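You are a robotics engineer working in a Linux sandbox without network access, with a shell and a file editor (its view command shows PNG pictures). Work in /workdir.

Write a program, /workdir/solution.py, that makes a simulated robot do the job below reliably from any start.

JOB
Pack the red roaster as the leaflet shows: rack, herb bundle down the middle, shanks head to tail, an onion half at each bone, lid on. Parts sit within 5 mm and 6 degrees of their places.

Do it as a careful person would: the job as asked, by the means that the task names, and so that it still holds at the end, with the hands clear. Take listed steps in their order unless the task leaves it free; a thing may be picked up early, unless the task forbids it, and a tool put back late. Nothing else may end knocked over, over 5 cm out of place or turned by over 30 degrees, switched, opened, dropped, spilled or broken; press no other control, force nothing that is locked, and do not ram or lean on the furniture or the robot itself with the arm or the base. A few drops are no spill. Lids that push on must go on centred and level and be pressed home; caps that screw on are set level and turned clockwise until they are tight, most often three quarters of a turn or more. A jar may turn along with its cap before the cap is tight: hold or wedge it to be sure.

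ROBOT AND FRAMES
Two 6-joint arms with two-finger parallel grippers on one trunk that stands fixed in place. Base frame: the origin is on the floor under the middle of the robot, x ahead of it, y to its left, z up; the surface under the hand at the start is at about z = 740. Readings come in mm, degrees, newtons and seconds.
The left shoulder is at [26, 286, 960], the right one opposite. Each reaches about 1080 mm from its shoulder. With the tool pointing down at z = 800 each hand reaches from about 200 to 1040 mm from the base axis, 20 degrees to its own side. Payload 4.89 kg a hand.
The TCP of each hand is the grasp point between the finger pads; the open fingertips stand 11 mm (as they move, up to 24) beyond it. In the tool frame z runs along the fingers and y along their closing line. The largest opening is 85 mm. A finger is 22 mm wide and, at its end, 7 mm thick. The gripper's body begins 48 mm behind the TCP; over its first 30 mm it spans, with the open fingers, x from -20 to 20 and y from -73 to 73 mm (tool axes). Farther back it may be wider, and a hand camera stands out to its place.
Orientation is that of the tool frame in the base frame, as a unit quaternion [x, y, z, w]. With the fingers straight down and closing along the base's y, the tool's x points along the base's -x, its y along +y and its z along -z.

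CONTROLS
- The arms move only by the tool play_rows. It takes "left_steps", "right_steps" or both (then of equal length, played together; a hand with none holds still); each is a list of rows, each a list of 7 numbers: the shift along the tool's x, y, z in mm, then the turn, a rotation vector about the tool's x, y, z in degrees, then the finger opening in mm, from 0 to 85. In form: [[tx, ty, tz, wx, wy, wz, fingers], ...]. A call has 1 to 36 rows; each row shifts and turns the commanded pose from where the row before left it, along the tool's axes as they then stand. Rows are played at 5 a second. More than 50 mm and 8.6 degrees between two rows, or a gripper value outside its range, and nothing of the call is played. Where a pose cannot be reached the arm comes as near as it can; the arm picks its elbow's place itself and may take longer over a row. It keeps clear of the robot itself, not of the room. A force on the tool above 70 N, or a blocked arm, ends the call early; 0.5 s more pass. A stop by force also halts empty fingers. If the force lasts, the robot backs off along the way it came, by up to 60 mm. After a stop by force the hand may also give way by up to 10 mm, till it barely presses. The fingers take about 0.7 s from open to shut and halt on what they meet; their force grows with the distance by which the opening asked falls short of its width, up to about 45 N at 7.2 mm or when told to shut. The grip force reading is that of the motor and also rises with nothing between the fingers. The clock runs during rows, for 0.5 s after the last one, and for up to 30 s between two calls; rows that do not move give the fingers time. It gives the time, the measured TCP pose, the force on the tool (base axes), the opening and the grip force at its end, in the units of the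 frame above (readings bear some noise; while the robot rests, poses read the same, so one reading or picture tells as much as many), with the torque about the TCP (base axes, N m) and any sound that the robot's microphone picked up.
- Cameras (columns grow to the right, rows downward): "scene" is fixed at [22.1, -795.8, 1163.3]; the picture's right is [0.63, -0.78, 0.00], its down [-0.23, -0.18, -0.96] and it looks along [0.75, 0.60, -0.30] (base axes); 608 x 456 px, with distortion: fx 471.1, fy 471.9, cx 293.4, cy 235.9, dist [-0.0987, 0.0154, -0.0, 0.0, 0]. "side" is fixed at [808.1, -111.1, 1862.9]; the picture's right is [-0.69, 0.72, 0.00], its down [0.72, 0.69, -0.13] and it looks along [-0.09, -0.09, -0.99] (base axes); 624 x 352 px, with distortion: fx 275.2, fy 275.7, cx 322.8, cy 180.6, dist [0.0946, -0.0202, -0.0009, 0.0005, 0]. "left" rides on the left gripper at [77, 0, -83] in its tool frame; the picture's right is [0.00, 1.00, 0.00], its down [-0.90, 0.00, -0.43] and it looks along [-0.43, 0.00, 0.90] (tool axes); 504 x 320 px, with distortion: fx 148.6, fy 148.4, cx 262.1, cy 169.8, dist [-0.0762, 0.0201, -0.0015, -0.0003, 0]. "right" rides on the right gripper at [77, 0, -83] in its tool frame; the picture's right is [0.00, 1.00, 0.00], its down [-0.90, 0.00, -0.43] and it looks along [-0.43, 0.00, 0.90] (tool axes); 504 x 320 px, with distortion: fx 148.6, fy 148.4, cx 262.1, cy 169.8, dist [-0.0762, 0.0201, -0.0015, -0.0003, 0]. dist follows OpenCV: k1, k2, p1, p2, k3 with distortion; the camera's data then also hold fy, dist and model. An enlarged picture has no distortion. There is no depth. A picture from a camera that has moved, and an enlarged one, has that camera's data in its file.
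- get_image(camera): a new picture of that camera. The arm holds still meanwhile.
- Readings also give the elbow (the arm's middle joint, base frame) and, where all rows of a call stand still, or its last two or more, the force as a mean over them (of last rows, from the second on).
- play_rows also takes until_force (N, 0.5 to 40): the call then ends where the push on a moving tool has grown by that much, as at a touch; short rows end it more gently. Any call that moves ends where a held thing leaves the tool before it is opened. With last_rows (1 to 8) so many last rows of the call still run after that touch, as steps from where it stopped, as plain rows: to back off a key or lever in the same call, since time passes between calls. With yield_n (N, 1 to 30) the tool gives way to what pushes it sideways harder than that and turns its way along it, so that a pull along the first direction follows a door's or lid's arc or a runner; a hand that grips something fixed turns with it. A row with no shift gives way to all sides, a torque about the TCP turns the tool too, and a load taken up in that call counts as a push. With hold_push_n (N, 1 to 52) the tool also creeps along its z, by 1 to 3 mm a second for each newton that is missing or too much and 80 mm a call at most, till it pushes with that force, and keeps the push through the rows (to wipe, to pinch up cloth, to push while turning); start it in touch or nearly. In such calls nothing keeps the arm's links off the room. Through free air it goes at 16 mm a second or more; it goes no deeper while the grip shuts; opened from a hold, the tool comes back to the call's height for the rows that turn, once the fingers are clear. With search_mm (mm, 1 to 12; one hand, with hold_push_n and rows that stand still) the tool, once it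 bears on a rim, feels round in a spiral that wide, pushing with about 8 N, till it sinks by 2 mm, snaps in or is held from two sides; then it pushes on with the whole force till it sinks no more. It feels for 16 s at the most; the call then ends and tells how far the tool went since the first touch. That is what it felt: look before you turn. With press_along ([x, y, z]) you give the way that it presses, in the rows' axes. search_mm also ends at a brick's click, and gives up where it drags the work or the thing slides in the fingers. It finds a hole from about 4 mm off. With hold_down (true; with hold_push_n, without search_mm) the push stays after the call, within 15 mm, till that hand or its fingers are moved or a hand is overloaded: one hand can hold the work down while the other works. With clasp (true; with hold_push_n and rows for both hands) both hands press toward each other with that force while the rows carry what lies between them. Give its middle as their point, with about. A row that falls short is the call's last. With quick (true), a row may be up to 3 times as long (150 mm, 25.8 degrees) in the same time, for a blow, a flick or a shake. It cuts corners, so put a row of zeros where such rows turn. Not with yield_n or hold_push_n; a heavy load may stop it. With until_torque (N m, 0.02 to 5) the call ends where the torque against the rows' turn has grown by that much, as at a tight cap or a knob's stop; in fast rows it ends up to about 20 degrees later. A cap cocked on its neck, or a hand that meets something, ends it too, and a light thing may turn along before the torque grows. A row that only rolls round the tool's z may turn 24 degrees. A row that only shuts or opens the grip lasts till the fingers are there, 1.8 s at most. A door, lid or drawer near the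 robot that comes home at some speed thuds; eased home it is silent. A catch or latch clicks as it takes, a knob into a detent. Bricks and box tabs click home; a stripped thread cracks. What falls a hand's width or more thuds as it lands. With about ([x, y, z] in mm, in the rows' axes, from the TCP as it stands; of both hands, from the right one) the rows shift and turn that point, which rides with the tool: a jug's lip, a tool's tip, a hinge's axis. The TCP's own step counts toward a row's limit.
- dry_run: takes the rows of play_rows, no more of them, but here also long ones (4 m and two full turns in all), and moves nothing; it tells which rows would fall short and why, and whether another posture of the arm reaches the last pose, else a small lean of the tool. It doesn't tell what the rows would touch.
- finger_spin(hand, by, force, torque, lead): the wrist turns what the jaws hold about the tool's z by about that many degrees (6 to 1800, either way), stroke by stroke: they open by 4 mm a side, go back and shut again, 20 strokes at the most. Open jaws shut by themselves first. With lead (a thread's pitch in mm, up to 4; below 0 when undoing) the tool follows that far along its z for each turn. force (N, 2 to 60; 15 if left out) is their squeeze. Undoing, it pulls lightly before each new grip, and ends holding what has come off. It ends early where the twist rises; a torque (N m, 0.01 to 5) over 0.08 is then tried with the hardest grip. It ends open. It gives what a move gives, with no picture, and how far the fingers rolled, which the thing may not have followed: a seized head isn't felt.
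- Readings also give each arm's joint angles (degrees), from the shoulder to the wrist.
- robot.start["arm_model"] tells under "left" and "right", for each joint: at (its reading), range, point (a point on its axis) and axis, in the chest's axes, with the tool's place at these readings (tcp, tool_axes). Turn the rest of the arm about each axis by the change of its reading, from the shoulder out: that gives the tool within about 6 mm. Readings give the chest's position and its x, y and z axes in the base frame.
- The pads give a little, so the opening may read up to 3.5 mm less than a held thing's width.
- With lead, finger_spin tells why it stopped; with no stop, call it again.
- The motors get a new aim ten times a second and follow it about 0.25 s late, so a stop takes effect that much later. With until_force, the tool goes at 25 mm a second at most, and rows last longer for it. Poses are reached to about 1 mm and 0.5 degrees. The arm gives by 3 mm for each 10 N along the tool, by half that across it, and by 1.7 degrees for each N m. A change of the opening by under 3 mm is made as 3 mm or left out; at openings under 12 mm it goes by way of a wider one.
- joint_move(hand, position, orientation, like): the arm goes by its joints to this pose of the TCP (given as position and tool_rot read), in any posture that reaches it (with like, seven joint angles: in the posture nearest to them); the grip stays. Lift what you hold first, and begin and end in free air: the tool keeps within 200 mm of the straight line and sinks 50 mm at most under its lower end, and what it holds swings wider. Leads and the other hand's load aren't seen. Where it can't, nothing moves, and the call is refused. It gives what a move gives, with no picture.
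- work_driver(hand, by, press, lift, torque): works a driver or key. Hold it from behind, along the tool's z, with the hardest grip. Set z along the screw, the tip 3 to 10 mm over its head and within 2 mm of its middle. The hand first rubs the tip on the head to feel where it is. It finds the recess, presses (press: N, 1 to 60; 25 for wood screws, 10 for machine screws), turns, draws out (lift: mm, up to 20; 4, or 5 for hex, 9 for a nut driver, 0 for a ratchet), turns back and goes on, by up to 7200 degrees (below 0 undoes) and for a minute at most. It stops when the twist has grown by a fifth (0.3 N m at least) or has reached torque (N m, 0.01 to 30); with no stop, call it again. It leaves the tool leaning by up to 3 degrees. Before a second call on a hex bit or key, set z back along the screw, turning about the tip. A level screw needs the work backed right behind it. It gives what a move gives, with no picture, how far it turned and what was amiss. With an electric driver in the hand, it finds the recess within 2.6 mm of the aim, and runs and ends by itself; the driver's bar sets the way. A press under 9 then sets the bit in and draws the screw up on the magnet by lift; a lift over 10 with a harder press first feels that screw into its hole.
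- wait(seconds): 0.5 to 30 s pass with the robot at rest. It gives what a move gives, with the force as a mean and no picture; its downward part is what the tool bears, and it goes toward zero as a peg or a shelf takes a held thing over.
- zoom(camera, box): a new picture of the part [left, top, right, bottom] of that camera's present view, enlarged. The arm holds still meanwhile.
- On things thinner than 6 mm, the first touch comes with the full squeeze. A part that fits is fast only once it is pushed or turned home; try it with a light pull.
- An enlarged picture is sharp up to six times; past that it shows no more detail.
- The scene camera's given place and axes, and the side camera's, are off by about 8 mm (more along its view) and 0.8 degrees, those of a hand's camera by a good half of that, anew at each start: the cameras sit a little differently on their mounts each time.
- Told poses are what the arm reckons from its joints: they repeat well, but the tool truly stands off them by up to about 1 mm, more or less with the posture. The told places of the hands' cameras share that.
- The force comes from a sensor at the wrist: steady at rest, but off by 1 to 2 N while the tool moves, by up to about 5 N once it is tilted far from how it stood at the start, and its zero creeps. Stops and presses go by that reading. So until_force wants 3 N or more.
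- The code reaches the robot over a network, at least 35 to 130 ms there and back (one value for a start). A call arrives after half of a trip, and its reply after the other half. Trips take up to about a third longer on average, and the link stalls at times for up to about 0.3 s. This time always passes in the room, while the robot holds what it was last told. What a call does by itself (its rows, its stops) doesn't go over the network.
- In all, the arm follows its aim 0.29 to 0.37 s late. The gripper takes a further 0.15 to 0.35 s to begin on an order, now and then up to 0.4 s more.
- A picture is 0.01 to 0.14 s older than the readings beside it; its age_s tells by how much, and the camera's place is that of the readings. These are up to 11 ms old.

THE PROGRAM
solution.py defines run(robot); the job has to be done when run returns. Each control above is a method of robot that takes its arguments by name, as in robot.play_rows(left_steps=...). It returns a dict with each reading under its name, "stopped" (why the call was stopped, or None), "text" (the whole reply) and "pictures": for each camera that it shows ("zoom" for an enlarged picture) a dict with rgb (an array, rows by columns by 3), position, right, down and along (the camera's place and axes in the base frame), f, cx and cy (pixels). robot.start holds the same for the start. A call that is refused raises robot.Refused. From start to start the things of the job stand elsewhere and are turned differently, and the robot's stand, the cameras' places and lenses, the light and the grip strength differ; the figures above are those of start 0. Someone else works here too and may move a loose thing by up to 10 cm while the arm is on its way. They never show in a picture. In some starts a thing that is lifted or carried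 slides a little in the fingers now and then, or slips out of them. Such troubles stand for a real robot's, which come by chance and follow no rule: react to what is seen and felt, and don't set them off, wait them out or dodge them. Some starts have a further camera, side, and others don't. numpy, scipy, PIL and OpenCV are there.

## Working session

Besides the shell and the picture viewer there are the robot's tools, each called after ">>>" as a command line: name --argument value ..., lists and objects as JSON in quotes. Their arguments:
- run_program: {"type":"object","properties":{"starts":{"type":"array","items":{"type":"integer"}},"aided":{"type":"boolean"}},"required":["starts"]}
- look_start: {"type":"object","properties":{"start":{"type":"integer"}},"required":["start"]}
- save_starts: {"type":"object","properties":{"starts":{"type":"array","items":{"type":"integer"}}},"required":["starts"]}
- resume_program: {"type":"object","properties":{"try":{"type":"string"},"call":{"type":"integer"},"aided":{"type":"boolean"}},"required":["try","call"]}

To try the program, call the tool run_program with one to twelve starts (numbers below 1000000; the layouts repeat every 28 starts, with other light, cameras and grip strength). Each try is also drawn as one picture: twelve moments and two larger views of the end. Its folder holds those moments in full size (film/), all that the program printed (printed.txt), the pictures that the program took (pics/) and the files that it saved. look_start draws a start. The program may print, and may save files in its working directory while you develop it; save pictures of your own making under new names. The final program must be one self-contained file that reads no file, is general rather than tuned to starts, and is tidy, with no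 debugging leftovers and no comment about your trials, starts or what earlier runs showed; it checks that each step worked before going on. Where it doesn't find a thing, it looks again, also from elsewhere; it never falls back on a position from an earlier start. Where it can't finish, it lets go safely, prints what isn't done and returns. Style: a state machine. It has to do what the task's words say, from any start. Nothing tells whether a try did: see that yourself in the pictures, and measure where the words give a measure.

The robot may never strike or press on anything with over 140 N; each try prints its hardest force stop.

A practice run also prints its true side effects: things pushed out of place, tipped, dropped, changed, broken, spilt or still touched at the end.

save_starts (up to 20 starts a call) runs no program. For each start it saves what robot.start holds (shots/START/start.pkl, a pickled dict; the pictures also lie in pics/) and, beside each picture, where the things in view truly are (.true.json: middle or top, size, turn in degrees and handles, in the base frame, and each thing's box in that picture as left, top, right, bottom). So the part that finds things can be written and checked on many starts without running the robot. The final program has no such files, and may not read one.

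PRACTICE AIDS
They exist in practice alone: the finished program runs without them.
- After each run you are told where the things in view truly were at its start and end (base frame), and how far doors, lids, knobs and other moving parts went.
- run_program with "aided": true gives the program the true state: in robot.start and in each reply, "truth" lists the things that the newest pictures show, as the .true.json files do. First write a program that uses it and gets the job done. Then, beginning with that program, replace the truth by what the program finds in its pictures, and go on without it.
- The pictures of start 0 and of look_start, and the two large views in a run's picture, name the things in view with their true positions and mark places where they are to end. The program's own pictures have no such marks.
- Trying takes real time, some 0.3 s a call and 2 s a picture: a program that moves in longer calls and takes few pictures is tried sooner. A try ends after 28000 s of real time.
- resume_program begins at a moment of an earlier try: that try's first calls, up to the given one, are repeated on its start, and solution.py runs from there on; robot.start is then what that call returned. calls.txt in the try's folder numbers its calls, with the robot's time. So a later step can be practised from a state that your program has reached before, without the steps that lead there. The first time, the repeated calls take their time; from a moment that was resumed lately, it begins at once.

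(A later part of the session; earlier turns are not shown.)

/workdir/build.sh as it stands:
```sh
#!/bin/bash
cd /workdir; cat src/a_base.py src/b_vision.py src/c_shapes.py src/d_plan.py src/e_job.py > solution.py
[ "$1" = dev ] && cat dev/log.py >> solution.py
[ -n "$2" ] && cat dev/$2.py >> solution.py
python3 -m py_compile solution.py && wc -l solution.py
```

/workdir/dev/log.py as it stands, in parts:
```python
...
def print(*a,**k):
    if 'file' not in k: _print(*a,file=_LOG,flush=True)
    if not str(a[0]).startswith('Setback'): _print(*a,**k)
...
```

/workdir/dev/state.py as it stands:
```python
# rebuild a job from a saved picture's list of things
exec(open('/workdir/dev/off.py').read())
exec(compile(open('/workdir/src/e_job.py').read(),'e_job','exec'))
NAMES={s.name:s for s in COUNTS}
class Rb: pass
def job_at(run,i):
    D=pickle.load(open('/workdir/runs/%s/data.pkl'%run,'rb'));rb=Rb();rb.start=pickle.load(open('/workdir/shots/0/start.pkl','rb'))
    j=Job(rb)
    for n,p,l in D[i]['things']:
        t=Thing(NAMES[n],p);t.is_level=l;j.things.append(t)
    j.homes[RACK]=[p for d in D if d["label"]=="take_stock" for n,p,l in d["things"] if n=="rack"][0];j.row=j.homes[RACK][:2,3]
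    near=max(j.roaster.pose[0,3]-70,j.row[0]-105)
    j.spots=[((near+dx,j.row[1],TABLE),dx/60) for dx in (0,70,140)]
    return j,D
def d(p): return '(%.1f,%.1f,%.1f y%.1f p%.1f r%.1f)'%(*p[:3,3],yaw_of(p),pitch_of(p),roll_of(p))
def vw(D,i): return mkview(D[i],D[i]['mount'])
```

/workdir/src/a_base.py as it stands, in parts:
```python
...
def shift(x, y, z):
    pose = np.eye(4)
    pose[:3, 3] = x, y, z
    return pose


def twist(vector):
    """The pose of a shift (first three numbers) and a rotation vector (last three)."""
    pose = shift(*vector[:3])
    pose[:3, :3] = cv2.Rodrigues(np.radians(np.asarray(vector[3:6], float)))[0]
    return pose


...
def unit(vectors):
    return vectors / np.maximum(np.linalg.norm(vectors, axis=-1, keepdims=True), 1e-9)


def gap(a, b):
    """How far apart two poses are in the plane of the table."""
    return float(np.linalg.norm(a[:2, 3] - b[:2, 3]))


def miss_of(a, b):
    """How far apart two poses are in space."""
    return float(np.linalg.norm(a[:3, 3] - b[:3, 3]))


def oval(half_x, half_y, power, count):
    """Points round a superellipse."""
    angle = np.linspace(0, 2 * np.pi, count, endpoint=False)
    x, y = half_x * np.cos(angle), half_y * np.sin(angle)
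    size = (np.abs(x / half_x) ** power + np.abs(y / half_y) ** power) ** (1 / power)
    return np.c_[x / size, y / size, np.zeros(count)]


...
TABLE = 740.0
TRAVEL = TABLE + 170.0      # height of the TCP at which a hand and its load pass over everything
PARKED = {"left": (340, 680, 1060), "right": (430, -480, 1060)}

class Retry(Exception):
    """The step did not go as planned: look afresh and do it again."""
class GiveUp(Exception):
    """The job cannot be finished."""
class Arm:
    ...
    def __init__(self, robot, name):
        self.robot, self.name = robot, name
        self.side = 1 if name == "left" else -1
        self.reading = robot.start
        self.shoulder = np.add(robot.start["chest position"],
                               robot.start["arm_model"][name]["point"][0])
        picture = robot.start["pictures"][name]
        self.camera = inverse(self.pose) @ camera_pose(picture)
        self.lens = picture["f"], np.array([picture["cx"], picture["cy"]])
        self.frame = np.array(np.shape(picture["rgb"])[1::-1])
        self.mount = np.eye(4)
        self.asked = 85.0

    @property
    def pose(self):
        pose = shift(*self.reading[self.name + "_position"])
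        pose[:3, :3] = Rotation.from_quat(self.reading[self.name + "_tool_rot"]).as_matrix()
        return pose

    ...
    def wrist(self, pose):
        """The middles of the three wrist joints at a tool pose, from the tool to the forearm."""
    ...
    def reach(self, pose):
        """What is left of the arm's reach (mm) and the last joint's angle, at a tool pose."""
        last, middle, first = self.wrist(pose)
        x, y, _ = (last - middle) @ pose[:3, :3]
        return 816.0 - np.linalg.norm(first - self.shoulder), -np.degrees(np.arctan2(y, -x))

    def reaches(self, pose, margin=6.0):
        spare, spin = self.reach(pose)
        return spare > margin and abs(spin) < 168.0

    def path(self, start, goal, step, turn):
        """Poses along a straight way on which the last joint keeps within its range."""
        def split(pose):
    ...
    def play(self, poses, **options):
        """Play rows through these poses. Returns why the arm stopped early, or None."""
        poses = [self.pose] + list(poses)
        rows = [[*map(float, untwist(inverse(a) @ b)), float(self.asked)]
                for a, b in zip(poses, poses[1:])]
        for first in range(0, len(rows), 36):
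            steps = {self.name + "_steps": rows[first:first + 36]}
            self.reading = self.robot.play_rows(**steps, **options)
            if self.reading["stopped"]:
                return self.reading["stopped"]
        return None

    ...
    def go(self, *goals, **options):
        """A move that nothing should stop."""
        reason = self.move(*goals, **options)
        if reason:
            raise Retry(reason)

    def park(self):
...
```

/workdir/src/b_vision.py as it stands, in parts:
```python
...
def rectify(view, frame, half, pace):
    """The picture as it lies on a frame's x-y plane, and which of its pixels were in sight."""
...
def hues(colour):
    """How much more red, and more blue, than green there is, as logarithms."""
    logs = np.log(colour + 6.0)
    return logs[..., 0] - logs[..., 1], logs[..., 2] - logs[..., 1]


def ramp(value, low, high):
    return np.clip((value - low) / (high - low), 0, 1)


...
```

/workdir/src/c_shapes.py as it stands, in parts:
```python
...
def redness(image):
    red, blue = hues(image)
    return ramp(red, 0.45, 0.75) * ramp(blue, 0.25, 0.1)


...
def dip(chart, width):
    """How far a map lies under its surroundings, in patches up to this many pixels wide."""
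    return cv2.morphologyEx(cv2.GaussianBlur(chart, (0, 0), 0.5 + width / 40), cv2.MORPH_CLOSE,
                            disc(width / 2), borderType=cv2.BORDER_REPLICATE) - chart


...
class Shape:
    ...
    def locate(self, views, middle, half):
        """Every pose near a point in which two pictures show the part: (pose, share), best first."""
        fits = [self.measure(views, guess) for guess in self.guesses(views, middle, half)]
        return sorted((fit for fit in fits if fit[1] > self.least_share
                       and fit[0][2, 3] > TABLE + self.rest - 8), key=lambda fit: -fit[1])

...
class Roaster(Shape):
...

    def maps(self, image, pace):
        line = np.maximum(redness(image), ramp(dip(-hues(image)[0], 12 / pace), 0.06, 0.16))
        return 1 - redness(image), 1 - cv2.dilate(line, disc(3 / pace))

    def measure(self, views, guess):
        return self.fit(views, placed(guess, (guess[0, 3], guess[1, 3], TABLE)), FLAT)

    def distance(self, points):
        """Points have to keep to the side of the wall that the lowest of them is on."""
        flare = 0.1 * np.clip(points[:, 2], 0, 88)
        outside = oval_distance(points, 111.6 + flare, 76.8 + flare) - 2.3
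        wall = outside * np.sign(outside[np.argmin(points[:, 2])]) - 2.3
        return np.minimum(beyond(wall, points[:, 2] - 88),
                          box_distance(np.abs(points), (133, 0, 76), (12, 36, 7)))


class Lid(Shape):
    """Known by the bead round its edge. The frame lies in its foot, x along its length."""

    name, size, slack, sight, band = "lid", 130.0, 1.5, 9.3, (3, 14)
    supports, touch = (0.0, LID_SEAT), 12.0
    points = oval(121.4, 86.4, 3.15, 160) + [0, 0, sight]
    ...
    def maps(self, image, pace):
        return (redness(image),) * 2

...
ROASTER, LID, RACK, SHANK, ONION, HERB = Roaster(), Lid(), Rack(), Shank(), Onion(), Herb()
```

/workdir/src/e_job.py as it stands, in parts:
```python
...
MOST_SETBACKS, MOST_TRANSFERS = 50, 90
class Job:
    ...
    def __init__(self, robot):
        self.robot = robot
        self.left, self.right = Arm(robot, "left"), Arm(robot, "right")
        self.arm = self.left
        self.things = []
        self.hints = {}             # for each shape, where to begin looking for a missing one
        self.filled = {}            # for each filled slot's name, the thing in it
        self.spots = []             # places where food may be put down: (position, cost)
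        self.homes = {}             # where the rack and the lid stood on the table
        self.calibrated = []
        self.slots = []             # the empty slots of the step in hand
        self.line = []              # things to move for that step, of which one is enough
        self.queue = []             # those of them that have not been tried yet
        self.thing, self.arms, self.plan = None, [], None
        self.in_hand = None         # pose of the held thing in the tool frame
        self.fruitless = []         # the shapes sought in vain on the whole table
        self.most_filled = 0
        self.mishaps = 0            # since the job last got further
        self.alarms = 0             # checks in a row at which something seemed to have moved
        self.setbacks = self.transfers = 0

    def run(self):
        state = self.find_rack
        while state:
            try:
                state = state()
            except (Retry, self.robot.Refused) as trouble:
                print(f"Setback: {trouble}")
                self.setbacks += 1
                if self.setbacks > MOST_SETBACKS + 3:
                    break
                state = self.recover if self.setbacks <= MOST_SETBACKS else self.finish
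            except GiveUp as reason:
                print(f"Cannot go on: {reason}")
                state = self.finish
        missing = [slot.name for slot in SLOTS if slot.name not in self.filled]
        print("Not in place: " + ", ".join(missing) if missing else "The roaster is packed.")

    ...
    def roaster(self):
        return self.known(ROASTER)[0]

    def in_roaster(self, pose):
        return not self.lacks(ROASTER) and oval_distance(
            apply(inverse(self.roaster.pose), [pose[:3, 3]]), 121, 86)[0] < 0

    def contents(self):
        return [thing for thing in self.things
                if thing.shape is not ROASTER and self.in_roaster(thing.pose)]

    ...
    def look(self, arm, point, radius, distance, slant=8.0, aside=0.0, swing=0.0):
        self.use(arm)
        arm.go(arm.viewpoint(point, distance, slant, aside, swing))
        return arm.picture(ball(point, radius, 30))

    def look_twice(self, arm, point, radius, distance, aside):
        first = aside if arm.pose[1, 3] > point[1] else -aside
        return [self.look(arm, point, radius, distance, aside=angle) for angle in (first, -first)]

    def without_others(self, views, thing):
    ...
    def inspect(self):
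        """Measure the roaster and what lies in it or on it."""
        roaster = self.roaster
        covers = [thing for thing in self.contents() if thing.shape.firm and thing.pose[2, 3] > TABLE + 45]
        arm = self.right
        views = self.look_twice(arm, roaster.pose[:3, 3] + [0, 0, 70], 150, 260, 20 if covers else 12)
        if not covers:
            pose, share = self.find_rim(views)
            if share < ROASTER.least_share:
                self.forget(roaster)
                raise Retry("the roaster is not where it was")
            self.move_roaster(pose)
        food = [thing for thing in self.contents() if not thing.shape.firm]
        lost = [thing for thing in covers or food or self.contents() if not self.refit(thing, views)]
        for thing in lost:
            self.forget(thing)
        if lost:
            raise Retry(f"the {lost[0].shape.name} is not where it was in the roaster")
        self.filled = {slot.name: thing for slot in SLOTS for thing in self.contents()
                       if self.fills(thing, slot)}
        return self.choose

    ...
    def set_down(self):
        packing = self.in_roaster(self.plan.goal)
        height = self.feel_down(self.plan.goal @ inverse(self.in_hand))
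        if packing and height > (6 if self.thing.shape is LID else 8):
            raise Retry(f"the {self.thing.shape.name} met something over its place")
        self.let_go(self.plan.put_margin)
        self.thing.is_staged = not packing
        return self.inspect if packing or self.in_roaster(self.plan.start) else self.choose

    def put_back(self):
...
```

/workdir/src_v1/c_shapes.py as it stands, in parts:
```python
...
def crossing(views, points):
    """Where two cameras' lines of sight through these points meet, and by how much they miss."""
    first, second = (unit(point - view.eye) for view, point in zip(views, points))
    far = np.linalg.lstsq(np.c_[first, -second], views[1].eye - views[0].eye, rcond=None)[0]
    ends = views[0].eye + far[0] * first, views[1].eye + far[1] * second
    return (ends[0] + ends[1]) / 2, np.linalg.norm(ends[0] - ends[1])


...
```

View /workdir/pics/m.png

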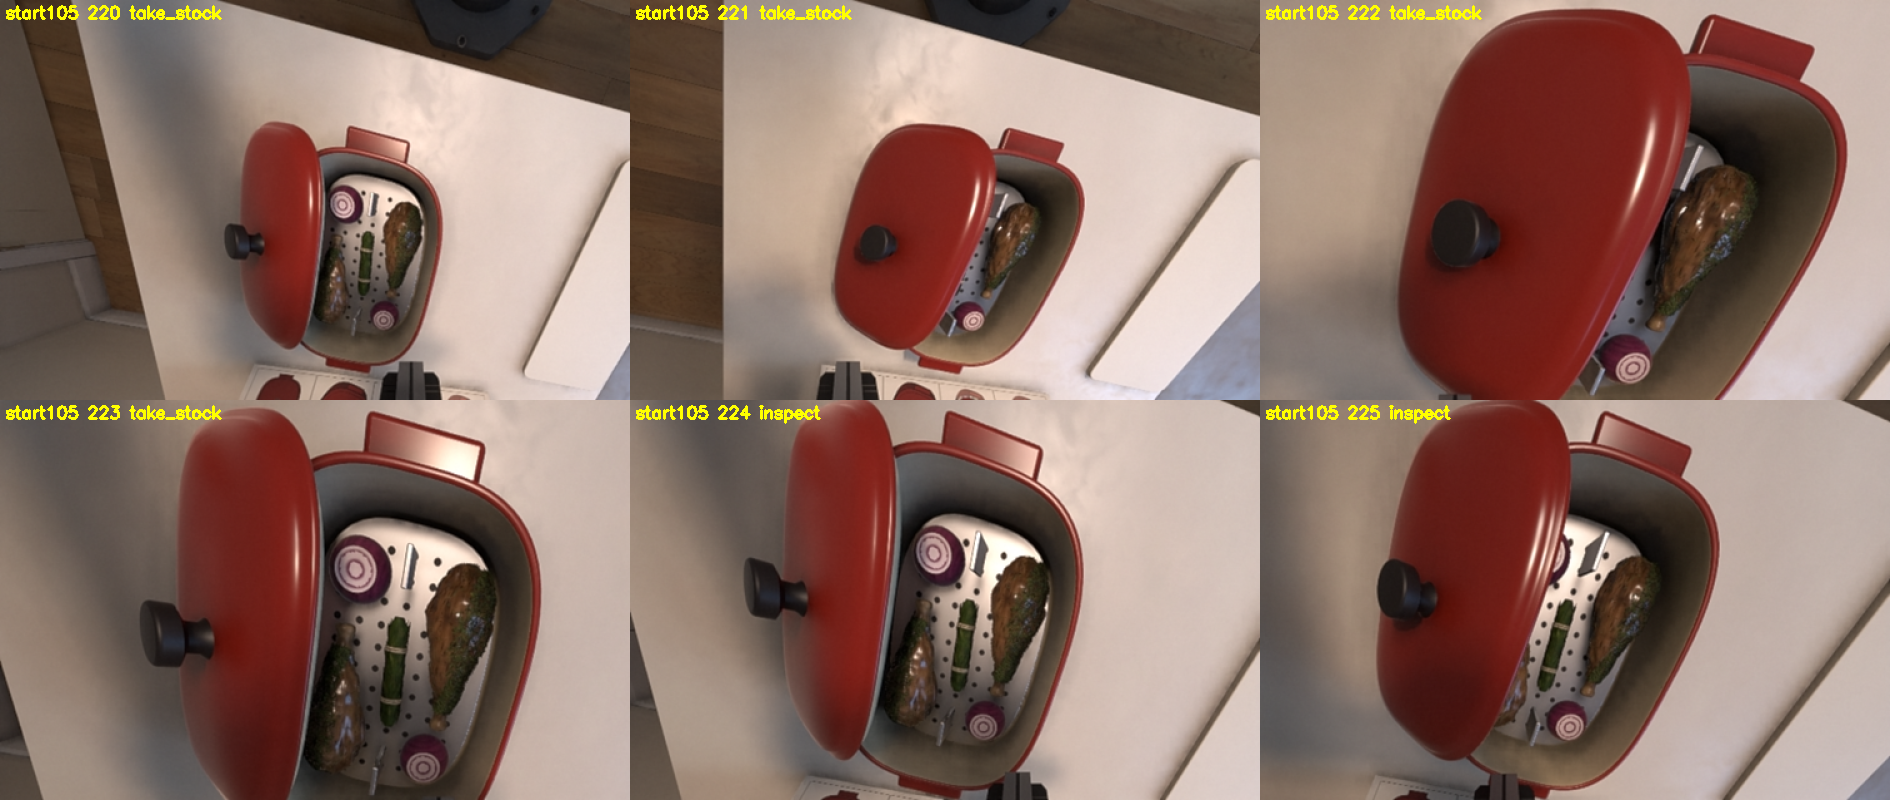

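```bash
cd /workdir; cp -r src src_v2; python3 - <<'E'
import re
def sub(f,a,b):
    s=open(f).read();assert s.count(a)==1,(f,a,s.count(a));open(f,'w').write(s.replace(a,b))
A,C,D,E='src/a_base.py','src/c_shapes.py','src/d_plan.py','src/e_job.py'
sub(A,'''    def reaches(self, pose, margin=6.0):
        spare, spin = self.reach(pose)
        return spare > margin and abs(spin) < 168.0
''','''    def reaches(self, pose, margin=6.0):
        """Whether the arm gets to a tool pose without folding the gripper against its own wrist."""
        spare, spin = self.reach(pose)
        _, middle, first = self.wrist(pose)
        return spare > margin and abs(spin) < 168.0 and -0.9 < unit(first - middle) @ pose[:3, 2] < 0.74
''')
sub(A,'''        if reason:
            raise Retry(reason)
''','''        if reason or miss_of(self.pose, goals[-1]) > 10:
            raise Retry(reason or f"the {self.name} arm falls short of its goal")
''')
sub(A,'''        poses = [self.pose] + list(poses)
''','''        if self.knocks > MOST_KNOCKS:
            raise GiveUp(f"the {self.name} arm keeps meeting something")
        poses = [self.pose] + list(poses)
''')
sub(A,'''            if self.reading["stopped"]:
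                return self.reading["stopped"]
''','''            reason = self.reading["stopped"]
            if reason:
                self.knocks += "its limit" in reason or "blocked" in reason
                return reason
''')
sub(A,'''        self.asked = 85.0
''','''        self.asked = 85.0
        self.knocks = 0
''')
sub(A,'''PARKED = {''','''MOST_KNOCKS = 2             # hard stops after which an arm stays where it is
PARKED = {''')
sub(E,'''        state = self.find_rack
        while state:
            try:
                state = state()
            except (Retry, self.robot.Refused) as trouble:
                print(f"Setback: {trouble}")
                self.setbacks += 1
                if self.setbacks > MOST_SETBACKS + 3:
                    break
                state = self.recover if self.setbacks <= MOST_SETBACKS else self.finish
            except GiveUp as reason:
                print(f"Cannot go on: {reason}")
                state = self.finish
''','''        state = self.find_rack
        while state and self.setbacks < MOST_SETBACKS + 3:
            try:
                state = state()
            except (Retry, self.robot.Refused) as trouble:
                print(f"Setback: {trouble}")
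                self.setbacks += 1
                state = self.recover if self.setbacks < MOST_SETBACKS else self.finish
            except GiveUp as reason:
                print(f"Cannot go on: {reason}")
                self.setbacks = max(self.setbacks + 1, MOST_SETBACKS)
                state = self.finish
''')
sub(E,'''        first = aside if arm.pose[1, 3] > point[1] else -aside
        return [self.look(arm, point, radius, distance, aside=angle) for angle in (first, -first)]
''','''        """Pictures from either side. After a mishap they are taken from new places, against glare."""
        chance = np.random.default_rng(self.setbacks)
        slant, swing = chance.uniform((-4, -40), (14, 40)) if self.mishaps else (8.0, 0.0)
        first = aside if arm.pose[1, 3] > point[1] else -aside
        return [self.look(arm, point, radius, distance, slant, angle, swing) for angle in (first, -first)]
''')
sub(E,'''        covers = [thing for thing in self.contents() if thing.shape.firm and thing.pose[2, 3] > TABLE + 45]
''','''        covers = [thing for thing in self.things if self.covers(thing)]
''')
sub(E,'''    def contents(self):
''','''    def covers(self, thing):
        """Whether a rack or lid lies on the roaster or leans on it."""
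        return (thing.shape.firm and thing.pose[2, 3] > TABLE + 40
                and gap(thing.pose, self.roaster.pose) < 200)

    def contents(self):
''')
sub(E,'''        self.plan = None
        if goals and arm is self.right and (thing.is_level or shape.firm) \\
                and thing not in self.filled.values():
''','''        is_ready = shape is RACK or (not self.covers(thing) if shape is LID else thing.is_level)
        self.plan = None
        if goals and is_ready and arm is self.right and thing not in self.filled.values():
''')
sub(E,'''        return self.inspect if packing or self.in_roaster(self.plan.start) else self.choose
''','''        is_near = packing or self.in_roaster(self.plan.start) or self.thing.shape.firm
        return self.inspect if is_near else self.choose
''')
sub(C,'''    def maps(self, image, pace):
        return (redness(image),) * 2

''','''    def maps(self, image, pace):
        return (redness(image),) * 2

    def knob(self, view, middle, half):
        """A point on the line of sight to the darkest grey patch that has red round it."""
        pace = 2.0
        image, in_sight, points = rectify(view, shift(*middle[:2], TABLE + 90), (half, half), pace)
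        dark = dip(np.log(image[..., 0] + 6), 70 / pace) * ramp(np.abs(hues(image)).sum(0), 0.7, 0.3)
        score = (cv2.GaussianBlur(dark * in_sight, (0, 0), 10 / pace)
                 * cv2.GaussianBlur(redness(image), (0, 0), 25 / pace))
        return points.reshape(-1, 3)[np.argmax(score)]

    def guesses(self, views, middle, half):
        """Level poses, and poses that lean every way under the knob."""
        yield from super().guesses(views, middle, half)
        point, miss = crossing(views, [self.knob(view, middle, half + 60) for view in views])
        if miss < 10 and TABLE + 65 < point[2] < TABLE + 170:
            for lean in np.r_[oval(20, 20, 2, 4), oval(42, 42, 2, 4)]:
                yield twist(np.r_[point, lean]) @ shift(0, 0, -52)

''')
E
cat > dev/t38.py <<'E'
exec(open('/workdir/dev/state.py').read())
import time
j,D=job_at('025_start105',220)
for a,b,mid,half in ((220,221,(748,-200),240),(222,223,(748,-200),130),(224,225,(748,-140),110),(226,227,(748,-200),240),(228,229,(748,-200),130),(232,233,(748,-140),110),(217,218,(707,-380),30)):
    V=[vw(D,a),vw(D,b)];t=time.time()
    print(a,crossing(V,[LID.knob(v,mid,half+60) for v in V]),[(t['centre'],t['tilt'],t['yaw']) for t in D[a]['truth'] if 'lid' in t['name']])
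    print('   ',[(d(p),round(s,2)) for p,s in LID.locate(V,np.r_[mid,765],half)],time.time()-t)
E
python3 dev/t38.py
```

```text
220 (array([ 752.14, -245.74,  811.08]), np.float64(0.4203242532070853)) [([748.0, -236.0, 818.0], 42, 85.0)]
    [('(749.4,-214.8,796.4 y-5.2 p1.0 r44.4)', np.float64(0.76)), ('(749.4,-215.1,794.7 y-5.1 p0.6 r44.6)', np.float64(0.63))] 3.5922319889068604
222 (array([ 752.74, -246.96,  808.44]), np.float64(0.7287316299474181)) [([748.0, -236.0, 818.0], 42, 85.0)]
    [] 2.0507805347442627
224 (array([ 720.15, -155.01,  969.02]), np.float64(100.5203402408177)) [([748.0, -236.0, 818.0], 42, 85.0)]
    [] 1.669395923614502
226 (array([ 740.81, -257.9 ,  808.5 ]), np.float64(2.8858778986994444)) [([738.0, -248.0, 816.0], 39, 78.0)]
    [('(740.2,-228.2,792.1 y-10.4 p3.4 r40.6)', np.float64(0.75))] 2.942862033843994
228 (array([ 740.68, -257.68,  808.99]), np.float64(3.003350210524844)) [([738.0, -248.0, 816.0], 39, 78.0)]
    [] 1.8683671951293945
232 (array([ 740.52, -257.36,  810.43]), np.float64(0.5267220958284395)) [([738.0, -248.0, 816.0], 39, 78.0)]
    [] 1.7343158721923828
217 (array([ 710.53, -380.87,  793.48]), np.float64(1.3870040470318337)) [([707.0, -380.0, 770.0], 0, 102.0)]
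    [('(707.5,-379.4,740.5 y11.6 p0.4 r0.5)', np.float64(0.9))] 1.0881571769714355
```

```bash
cd /workdir; sed -i 's/TABLE + 65 < point\[2\] < TABLE + 170/TABLE + 58 < point[2] < TABLE + 170/' src/c_shapes.py; ./build.sh dev; ls runs/025_start98/film runs/025_start98/pics | head -30; cat runs/025_start98/printed.txt
```

```text
1928 solution.py
runs/025_start98/film:
00_0s.png
01_39s.png
02_97s.png
03_149s.png
04_216s.png
05_346s.png
06_480s.png
07_757s.png
08_895s.png
09_1051s.png
10_1308s.png
11_1459s.png

runs/025_start98/pics:
000_left.json
000_left.png
000_right.json
000_right.png
000_scene.json
000_scene.png
000_side.json
000_side.png
003_zoom.json
003_zoom.png
006_zoom.json
006_zoom.png
008_zoom.json
008_zoom.png
011_zoom.json
The roaster is packed.
```

>>> run_program --starts '[124,125,129,130,134,135,136,138,139]' --aided true

```text
start 124: the program ran to its end; ended at 556 s after 278 calls; force stops 0; side effects: none; picture: runs/029_start124/film.png
truly, at the start (base frame, mm): red roaster middle [791.0, -267.0, 784.0], turned -92.0 degrees; roasting rack middle [817.0, -73.0, 771.0], turned -91.0 degrees; seared lamb shank middle [705.0, 144.0, 778.0], turned 1.0 degrees; red onion half middle [820.0, 132.0, 766.0], turned 91.0 degrees; seared lamb shank middle [625.0, -24.0, 766.0], turned -88.0 degrees; red onion half middle [765.0, 73.0, 766.0], turned -90.0 degrees; herb bundle middle [948.0, 59.0, 761.0], turned 58.0 degrees; red roaster lid middle [787.0, -479.0, 770.0], turned -90.0 degrees; white prep board middle [797.0, 106.0, 746.0], turned -89.0 degrees
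truly, at the end (base frame, mm): red roaster middle [791.0, -267.0, 784.0], turned -92.0 degrees; roasting rack middle [791.0, -267.0, 775.0], turned -92.0 degrees; seared lamb shank middle [815.0, -312.0, 779.0], turned 178.0 degrees; red onion half middle [719.0, -303.0, 767.0], turned -128.0 degrees; seared lamb shank middle [764.0, -225.0, 779.0], turned -2.0 degrees; red onion half middle [861.0, -233.0, 767.0], turned -65.0 degrees; herb bundle middle [789.0, -268.0, 762.0], turned 89.0 degrees; red roaster lid middle [791.0, -268.0, 850.0], turned -92.0 degrees
The onion half is not where it was.
The roaster is packed.

start 125: the program ran to its end; ended at 531 s after 256 calls; force stops 0; side effects: none; picture: runs/029_start125/film.png
truly, at the start (base frame, mm): red roaster middle [791.0, -161.0, 784.0], turned -89.0 degrees; roasting rack middle [765.0, 21.0, 771.0], turned -90.0 degrees; seared lamb shank middle [687.0, 247.0, 778.0], turned -2.0 degrees; red onion half middle [806.0, 262.0, 766.0], turned -122.0 degrees; seared lamb shank middle [642.0, 177.0, 778.0], turned 179.0 degrees; red onion half middle [836.0, 155.0, 766.0], turned -100.0 degrees; herb bundle middle [926.0, 201.0, 761.0], turned -71.0 degrees; red roaster lid middle [784.0, -385.0, 770.0], turned -102.0 degrees; white prep board middle [777.0, 205.0, 746.0], turned -92.0 degrees
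truly, at the end (base frame, mm): red roaster middle [789.0, -162.0, 784.0], turned -89.0 degrees; roasting rack middle [790.0, -161.0, 775.0], turned -90.0 degrees; seared lamb shank middle [818.0, -204.0, 779.0], turned -177.0 degrees; red onion half middle [720.0, -199.0, 767.0], turned -116.0 degrees; seared lamb shank middle [760.0, -120.0, 779.0], turned -1.0 degrees; red onion half middle [859.0, -123.0, 767.0], turned -90.0 degrees; herb bundle middle [788.0, -163.0, 762.0], turned -90.0 degrees; red roaster lid middle [791.0, -162.0, 850.0], turned -90.0 degrees
The roaster is packed.

start 129: the program ran to its end; ended at 831 s after 404 calls; force stops 0; side effects: none; picture: runs/029_start129/film.png
truly, at the start (base frame, mm): red roaster middle [821.0, -163.0, 784.0], turned -88.0 degrees; roasting rack middle [822.0, 25.0, 771.0], turned -90.0 degrees; seared lamb shank middle [757.0, 282.0, 778.0], turned 117.0 degrees; red onion half middle [912.0, 262.0, 766.0], turned 63.0 degrees; seared lamb shank middle [744.0, 170.0, 778.0], turned 1.0 degrees; red onion half middle [862.0, 148.0, 766.0], turned -177.0 degrees; herb bundle middle [980.0, 151.0, 761.0], turned -92.0 degrees; red roaster lid middle [781.0, -395.0, 770.0], turned -91.0 degrees; white prep board middle [835.0, 211.0, 746.0], turned -89.0 degrees
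truly, at the end (base frame, mm): red roaster middle [822.0, -163.0, 784.0], turned -88.0 degrees; roasting rack middle [822.0, -163.0, 775.0], turned -87.0 degrees; seared lamb shank middle [851.0, -206.0, 779.0], turned -176.0 degrees; red onion half middle [753.0, -205.0, 767.0], turned 69.0 degrees; seared lamb shank middle [792.0, -122.0, 779.0], turned 3.0 degrees; red onion half middle [889.0, -125.0, 767.0], turned 9.0 degrees; herb bundle middle [822.0, -164.0, 762.0], turned -88.0 degrees; red roaster lid middle [822.0, -163.0, 850.0], turned -88.0 degrees
The onion half is not where it was.
The roaster is packed.

start 130: the program ran to its end; ended at 692 s after 345 calls; force stops 0; side effects: none; picture: runs/029_start130/film.png
truly, at the start (base frame, mm): red roaster middle [773.0, -315.0, 784.0], turned -87.0 degrees; roasting rack middle [761.0, -123.0, 771.0], turned -90.0 degrees; seared lamb shank middle [696.0, 139.0, 778.0], turned 85.0 degrees; red onion half middle [811.0, 97.0, 766.0], turned -88.0 degrees; seared lamb shank middle [692.0, 15.0, 778.0], turned 2.0 degrees; red onion half middle [833.0, 6.0, 766.0], turned 48.0 degrees; herb bundle middle [931.0, 112.0, 761.0], turned 82.0 degrees; red roaster lid middle [788.0, -525.0, 770.0], turned -88.0 degrees; white prep board middle [782.0, 57.0, 746.0], turned -88.0 degrees
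truly, at the end (base frame, mm): red roaster middle [773.0, -315.0, 784.0], turned -87.0 degrees; roasting rack middle [774.0, -317.0, 775.0], turned 93.0 degrees; seared lamb shank middle [803.0, -356.0, 779.0], turned -176.0 degrees; red onion half middle [705.0, -358.0, 767.0], turned -3.0 degrees; seared lamb shank middle [742.0, -275.0, 779.0], turned 4.0 degrees; red onion half middle [841.0, -274.0, 767.0], turned 87.0 degrees; herb bundle middle [773.0, -316.0, 762.0], turned 93.0 degrees; red roaster lid middle [774.0, -316.0, 850.0], turned -87.0 degrees
The roaster is packed.

start 134: the program ran to its end; ended at 1167 s after 490 calls; force stops 0; side effects: none; picture: runs/029_start134/film.png
truly, at the start (base frame, mm): red roaster middle [852.0, -262.0, 784.0], turned -88.0 degrees; roasting rack middle [835.0, -75.0, 771.0], turned -90.0 degrees; seared lamb shank middle [689.0, 148.0, 778.0], turned 180.0 degrees; red onion half middle [791.0, 151.0, 766.0], turned 99.0 degrees; seared lamb shank middle [743.0, 64.0, 778.0], turned 0.0 degrees; red onion half middle [865.0, 64.0, 766.0], turned -90.0 degrees; herb bundle middle [883.0, 158.0, 761.0], turned 54.0 degrees; red roaster lid middle [854.0, -503.0, 770.0], turned -89.0 degrees; white prep board middle [835.0, 103.0, 746.0], turned -90.0 degrees
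truly, at the end (base frame, mm): red roaster middle [852.0, -262.0, 784.0], turned -88.0 degrees; roasting rack middle [853.0, -261.0, 775.0], turned -88.0 degrees; seared lamb shank middle [881.0, -304.0, 779.0], turned -178.0 degrees; red onion half middle [920.0, -222.0, 767.0], turned 118.0 degrees; seared lamb shank middle [821.0, -220.0, 779.0], turned 0.0 degrees; red onion half middle [783.0, -302.0, 767.0], turned 79.0 degrees; herb bundle middle [849.0, -263.0, 762.0], turned 91.0 degrees; red roaster lid middle [851.0, -262.0, 850.0], turned -89.0 degrees
The roaster is packed.

start 135: the program ran to its end; ended at 553 s after 260 calls; force stops 0; side effects: none; picture: runs/029_start135/film.png
truly, at the start (base frame, mm): red roaster middle [778.0, -228.0, 784.0], turned -90.0 degrees; roasting rack middle [777.0, -37.0, 771.0], turned -92.0 degrees; seared lamb shank middle [723.0, 183.0, 778.0], turned 1.0 degrees; red onion half middle [834.0, 220.0, 766.0], turned 29.0 degrees; seared lamb shank middle [725.0, 105.0, 778.0], turned 1.0 degrees; red onion half middle [891.0, 105.0, 766.0], turned -16.0 degrees; herb bundle middle [935.0, 175.0, 761.0], turned 112.0 degrees; red roaster lid middle [763.0, -446.0, 770.0], turned 83.0 degrees; white prep board middle [816.0, 146.0, 746.0], turned -89.0 degrees
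truly, at the end (base frame, mm): red roaster middle [778.0, -228.0, 784.0], turned -90.0 degrees; roasting rack middle [778.0, -228.0, 775.0], turned -90.0 degrees; seared lamb shank middle [806.0, -270.0, 779.0], turned -180.0 degrees; red onion half middle [708.0, -268.0, 767.0], turned 42.0 degrees; seared lamb shank middle [749.0, -187.0, 779.0], turned -1.0 degrees; red onion half middle [848.0, -192.0, 767.0], turned 0.0 degrees; herb bundle middle [778.0, -229.0, 762.0], turned 89.0 degrees; red roaster lid middle [778.0, -228.0, 850.0], turned 91.0 degrees
The roaster is packed.

start 136: the program ran to its end; ended at 509 s after 241 calls; force stops 0; side effects: none; picture: runs/029_start136/film.png
truly, at the start (base frame, mm): red roaster middle [756.0, -221.0, 784.0], turned -93.0 degrees; roasting rack middle [785.0, -25.0, 771.0], turned -90.0 degrees; seared lamb shank middle [638.0, 224.0, 778.0], turned 1.0 degrees; red onion half middle [816.0, 227.0, 766.0], turned 101.0 degrees; seared lamb shank middle [693.0, 114.0, 778.0], turned 0.0 degrees; red onion half middle [833.0, 104.0, 766.0], turned 35.0 degrees; herb bundle middle [928.0, 87.0, 761.0], turned 75.0 degrees; red roaster lid middle [770.0, -443.0, 770.0], turned -88.0 degrees; white prep board middle [785.0, 153.0, 746.0], turned -90.0 degrees; leaflet middle [1048.0, -279.0, 873.0], turned -83.0 degrees
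truly, at the end (base frame, mm): red roaster middle [756.0, -221.0, 784.0], turned -93.0 degrees; roasting rack middle [757.0, -221.0, 775.0], turned -93.0 degrees; seared lamb shank middle [784.0, -265.0, 779.0], turned 178.0 degrees; red onion half middle [685.0, -257.0, 767.0], turned 108.0 degrees; seared lamb shank middle [731.0, -177.0, 779.0], turned -2.0 degrees; red onion half middle [828.0, -188.0, 767.0], turned 44.0 degrees; herb bundle middle [756.0, -221.0, 762.0], turned 87.0 degrees; red roaster lid middle [757.0, -221.0, 850.0], turned -93.0 degrees
The roaster is packed.

start 138: the program ran to its end; ended at 742 s after 359 calls; force stops 0; side effects: none; picture: runs/029_start138/film.png
truly, at the start (base frame, mm): red roaster middle [829.0, -225.0, 784.0], turned -89.0 degrees; roasting rack middle [863.0, -27.0, 771.0], turned -92.0 degrees; seared lamb shank middle [771.0, 218.0, 778.0], turned 32.0 degrees; red onion half middle [928.0, 197.0, 766.0], turned 160.0 degrees; seared lamb shank middle [784.0, 117.0, 778.0], turned 1.0 degrees; red onion half middle [925.0, 110.0, 766.0], turned -40.0 degrees; herb bundle middle [1020.0, 181.0, 761.0], turned -45.0 degrees; red roaster lid middle [846.0, -443.0, 770.0], turned -93.0 degrees
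truly, at the end (base frame, mm): red roaster middle [829.0, -225.0, 784.0], turned -89.0 degrees; roasting rack middle [829.0, -223.0, 775.0], turned -89.0 degrees; seared lamb shank middle [858.0, -267.0, 779.0], turned -179.0 degrees; red onion half middle [898.0, -187.0, 767.0], turned 137.0 degrees; seared lamb shank middle [800.0, -184.0, 779.0], turned 2.0 degrees; red onion half middle [759.0, -265.0, 767.0], turned -20.0 degrees; herb bundle middle [829.0, -225.0, 762.0], turned -90.0 degrees; red roaster lid middle [829.0, -225.0, 850.0], turned -90.0 degrees
The roaster is packed.

start 139: the program ran to its end; ended at 452 s after 225 calls; force stops 0; side effects: none; picture: runs/029_start139/film.png
truly, at the start (base frame, mm): red roaster middle [747.0, -276.0, 784.0], turned -85.0 degrees; roasting rack middle [673.0, -81.0, 771.0], turned 89.0 degrees; seared lamb shank middle [599.0, 141.0, 778.0], turned 10.0 degrees; red onion half middle [770.0, 131.0, 766.0], turned -90.0 degrees; seared lamb shank middle [648.0, 54.0, 778.0], turned 0.0 degrees; red onion half middle [773.0, 65.0, 766.0], turned -93.0 degrees; herb bundle middle [892.0, 83.0, 761.0], turned 88.0 degrees; red roaster lid middle [671.0, -500.0, 770.0], turned -90.0 degrees; white prep board middle [740.0, 92.0, 746.0], turned -90.0 degrees
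truly, at the end (base frame, mm): red roaster middle [748.0, -276.0, 784.0], turned -85.0 degrees; roasting rack middle [749.0, -278.0, 775.0], turned -85.0 degrees; seared lamb shank middle [778.0, -317.0, 779.0], turned -174.0 degrees; red onion half middle [681.0, -322.0, 767.0], turned -7.0 degrees; seared lamb shank middle [715.0, -238.0, 779.0], turned 3.0 degrees; red onion half middle [814.0, -233.0, 767.0], turned -73.0 degrees; herb bundle middle [747.0, -278.0, 762.0], turned 95.0 degrees; red roaster lid middle [747.0, -278.0, 850.0], turned -85.0 degrees
The roaster is packed.
```

```bash
cd /workdir; python3 dev/sum.py runs/029_* | sed 's/scan(\])//g' | grep -E "^==|<|END|~|LOST" | cut -c1-330
```

```text
== runs/029_start124
c204 p69 onion m[ 0.3,-0.2,0.0 y0.0 t0] x-0.5 room 12.0/1.1 R g0.87 <the fingers have not closed on the onion half as they should> =5
c221 p74 onion m[LOST  -48.7,58.8,0.0 y0.0 t0] <The onion half is not where it was.> scan('onion half ERR(0.1,-1.8,1.0 y0.0 t0)']) =5
c256 p87 lid m[ -0.3,-1.5,0.0 y-0.1 t0] x-0.0 room 12.0/12.0 R g0.97 f32.0 h-0.0 =7 <The roaster is packed.>
END t=556 real 686 setbacks 1 transfers 11 pics 93
== runs/029_start125
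c234 p70 lid m[ -0.4,-0.4,-0.0 y0.1 t0] x-0.0 room 12.0/12.0 R g1.00 f43.1 h-0.3 =7 <The roaster is packed.>
END t=531 real 631 setbacks 0 transfers 10 pics 76
== runs/029_start129
c59 p23 herb m[ -0.4,-0.6,-0.0 y0.1 t0] x-15.4 room 12.0/12.0 L g0.94 f14.1 c0.93 <SLIP after 7.0s moved [-227.7 -127.3   49.3] set_down> <the held thing left the tool> scan('herb bundle ERR(0.7,-0.7,-1.1 y0.2 t120)']) =1
c152 p49 shank m[ 0.1,0.2,0.0 y-0.4 t0] x7.0 room 12.0/1.1 R g0.88 f21.1 <SLIP after 1.5s moved [ 0.   0.1 71.1] carry> <the held thing left the tool> scan('shank ERR(0.5,-0.1,-0.4 y0.4 t0)']) =3
c199 p63 onion m[ -0.5,-0.0,0.0 y0.0 t0] x-0.0 room 12.0/12.0 L g0.80 f21.5 <SLIP after 1.7s moved [ 0.5 -0.2 88.4] carry> <the held thing left the tool> scan('onion half ERR(-1.3,-0.4,-1.1 y0.0 t0)']) =4
c222 p70 onion m[ -0.5,0.0,0.0 y0.0 t0] x-0.0 room 12.0/12.0 L g0.81 <the fingers have not closed on the onion half as they should> =4
c241 p75 onion m[LOST  38.5,-34.0,0.0 y0.0 t0] <The onion half is not where it was.> scan('onion half ERR(-1.8,-0.0,0.4 y0.0 t0)']) =4
c255 p81 onion m[ -1.5,0.1,0.0 y0.0 t0] x-1.6 room 12.0/12.0 L g1.00 f22.1 <SLIP after 2.0s moved [  0.1  -0.1 108.9] carry> <the held thing left the tool> scan('onion half ERR(-1.0,-0.3,-0.8 y0.0 t0)']) =4
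c276 p88 onion m[ -0.8,0.4,0.0 y0.0 t0] x-0.0 room 12.0/12.0 L g0.82 f23.0 <SLIP after 4.8s moved [ -66.8 -154.4  130.3] carry> <SOUND ['heard: thud']> <the held thing left the tool> scan('onion half ERR(0.3,-1.1,-0.4 y0.0 t0)']) =4
c364 p113 lid m[ -0.1,-0.7,-0.0 y0.2 t0] x-0.0 room 12.0/12.0 R g0.98 f37.6 <SLIP after 2.1s moved [ -0.5   0.7 112.6] carry> <SOUND ['heard: thud']> <the held thing left the tool> scan('lid ERR(-0.1,-0.8,-1.0 y-0.4 t0)']) =6
c382 p120 lid m[ -0.5,-1.1,-0.0 y-0.6 t0] x-0.0 room 12.0/12.0 R g0.99 f37.5 h-0.2 =7 <The roaster is packed.>
END t=831 real 952 setbacks 7 transfers 17 pics 126
== runs/029_start130
c128 p41 shank m[ 1.5,-0.9,-0.0 y0.4 t0] x7.0 room 12.0/1.2 R g0.91 f20.8 <SLIP after 2.5s moved [  0.3  -1.  116.3] carry> <the held thing left the tool> scan('shank ERR(2.1,-0.8,-1.9 y0.9 t0)']) =3
c148 p48 shank m[ 1.7,-0.7,-1.0 y0.5 t0] x5.4 room 12.0/0.8 R g0.78 f20.8 <SLIP after 2.3s moved [ -8.5  -5.5 127.9] carry> <SOUND ['heard: thud']> <the held thing left the tool> scan('shank ERR(-0.7,-1.5,1.3 y-0.8 t62)']) =3
c169 p55 shank m[~ 0.3,-0.9,2.0 y-0.1 t62] x-14.0 room 12.0/12.0 R g0.93 f20.6 c0.75 h3.5
c190 p59 shank m[ 0.3,-0.1,0.0 y-0.2 t0] x4.0 room 12.0/0.7 R g0.90 f20.5 <SLIP after 1.7s moved [ -0.1  -0.1 101.7] carry> <the held thing left the tool> scan('shank ERR(-0.0,0.6,0.5 y-0.4 t0)']) =3
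c211 p66 shank m[ 0.7,0.2,0.0 y-1.1 t0] x4.0 room 12.0/0.7 R g0.86 f20.0 <SLIP after 3.5s moved [  59.7 -118.6  127.9] carry> <SOUND ['heard: thud']> <the held thing left the tool> scan('shank ERR(0.1,0.1,0.4 y0.1 t0)']) =3
c323 p99 lid m[ -0.9,-1.2,0.0 y-0.4 t0] x-0.0 room 12.0/12.0 R g0.98 f21.4 h0.1 =7 <The roaster is packed.>
END t=692 real 837 setbacks 4 transfers 14 pics 105
== runs/029_start134
c126 p41 shank m[ -0.6,1.9,0.0 y0.0 t0] x7.0 room 12.0/1.3 R g0.93 f21.6 <SLIP after 5.3s moved [ 138.1 -325.3  114.7] carry> <SOUND ['heard: thud']> <the held thing left the tool> scan('shank ERR(0.1,1.8,-0.3 y0.6 t0)']) !herb~[1.0,0.2,-5.6 y-0.1 t0] =2
c145 p48 shank x4.0 room 2.4/11.2 R g0.74 f17.6 <SLIP after 1.8s moved [ 0.4  0.3 99.6] carry> <the held thing left the tool> scan('shank ERR(-0.8,0.3,-1.4 y-0.9 t53)']) !shank~[-0.1,-0.2,-2.6 y-0.9 t53] =1
c206 p66 shank m[~ -0.6,0.3,0.9 y-0.1 t35] x-24.0 room 1.1/12.0 R g0.99 f18.8 c0.90 h1.7
c426 p127 onion m[ -0.2,0.5,0.0 y0.0 t0] x-2.3 room 12.0/1.8 R g0.84 f33.0 <SLIP after 2.1s moved [ -6.2  -5.1 110.4] carry> <the held thing left the tool> scan('onion half ERR(-0.8,-0.3,0.2 y0.0 t0)']) =5
c468 p141 lid m[ -0.8,0.4,0.0 y0.1 t0] x-0.0 room 12.0/12.0 R g0.99 f42.4 h0.2 =7 <The roaster is packed.>
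END t=1167 real 1388 setbacks 3 transfers 20 pics 147
== runs/029_start135
c238 p70 lid m[ 1.6,-0.1,0.0 y-0.7 t0] x-0.0 room 12.0/12.0 R g1.00 f20.8 h0.3 =7 <The roaster is packed.>
END t=553 real 644 setbacks 0 transfers 10 pics 76
== runs/029_start136
c219 p66 lid m[ 1.2,-1.4,0.0 y-0.5 t0] x-0.0 room 12.0/12.0 R g0.99 f27.1 h0.0 =7 <The roaster is packed.>
END t=509 real 606 setbacks 0 transfers 9 pics 72
== runs/029_start138
c37 p17 rack m[ 0.1,-1.0,0.0 y-0.4 t0] x-79.0 room 12.0/3.2 R g0.93 f38.5 <SLIP after 4.1s moved [ -33.7 -201.6  104.9] carry> <the held thing left the tool> scan('rack ERR(-0.2,-1.6,-0.1 y0.2 t0)']) =1
c147 p48 shank m[ 1.0,0.6,0.0 y0.1 t0] x7.0 room 12.0/1.3 R g0.89 f18.0 <SLIP after 2.3s moved [  0.2  -0.9 129. ] carry> <the held thing left the tool> scan('shank ERR(0.0,0.8,0.2 y-0.0 t0)']) =3
c233 p73 onion m[ 0.1,0.1,0.0 y0.0 t0] x-0.0 room 12.0/12.0 L g0.88 f22.9 <SLIP after 3.7s moved [-57.5 -73.2 131.8] carry> <SOUND ['heard: thud']> <the held thing left the tool> scan('onion half ERR(0.8,-0.5,-1.2 y0.0 t0)']) =5
c254 p80 onion m[ 0.4,-0.2,0.0 y0.0 t0] x-0.0 room 12.0/12.0 L g0.88 f22.8 <SLIP after 3.9s moved [-73.8 -99.1 131.1] carry> <SOUND ['heard: thud']> <the held thing left the tool> scan('onion half ERR(1.2,-0.8,-1.8 y0.0 t0)']) =5
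c318 p98 lid m[ -0.4,-0.5,0.0 y0.1 t0] x-0.0 room 12.0/12.0 R g0.99 f38.3 <SLIP after 1.5s moved [-0.1 -0.1 77.9] carry> <the held thing left the tool> scan('lid ERR(-0.5,-1.7,-0.6 y0.0 t0)']) =6
c337 p105 lid m[ -0.5,-1.3,0.0 y-0.1 t0] x-0.0 room 12.0/12.0 R g1.00 f38.6 h-0.1 =7 <The roaster is packed.>
END t=742 real 888 setbacks 5 transfers 16 pics 111
== runs/029_start139
c203 p66 lid m[ -1.3,-2.2,-0.0 y-0.5 t0] x-0.0 room 12.0/12.0 R g0.99 f43.4 h-0.1 =7 <The roaster is packed.>
END t=452 real 565 setbacks 0 transfers 8 pics 72
```

```bash
cd /workdir; cp solution.py dev/solution_029dev.py; ./build.sh dev drop
```

```text
1957 solution.py
```

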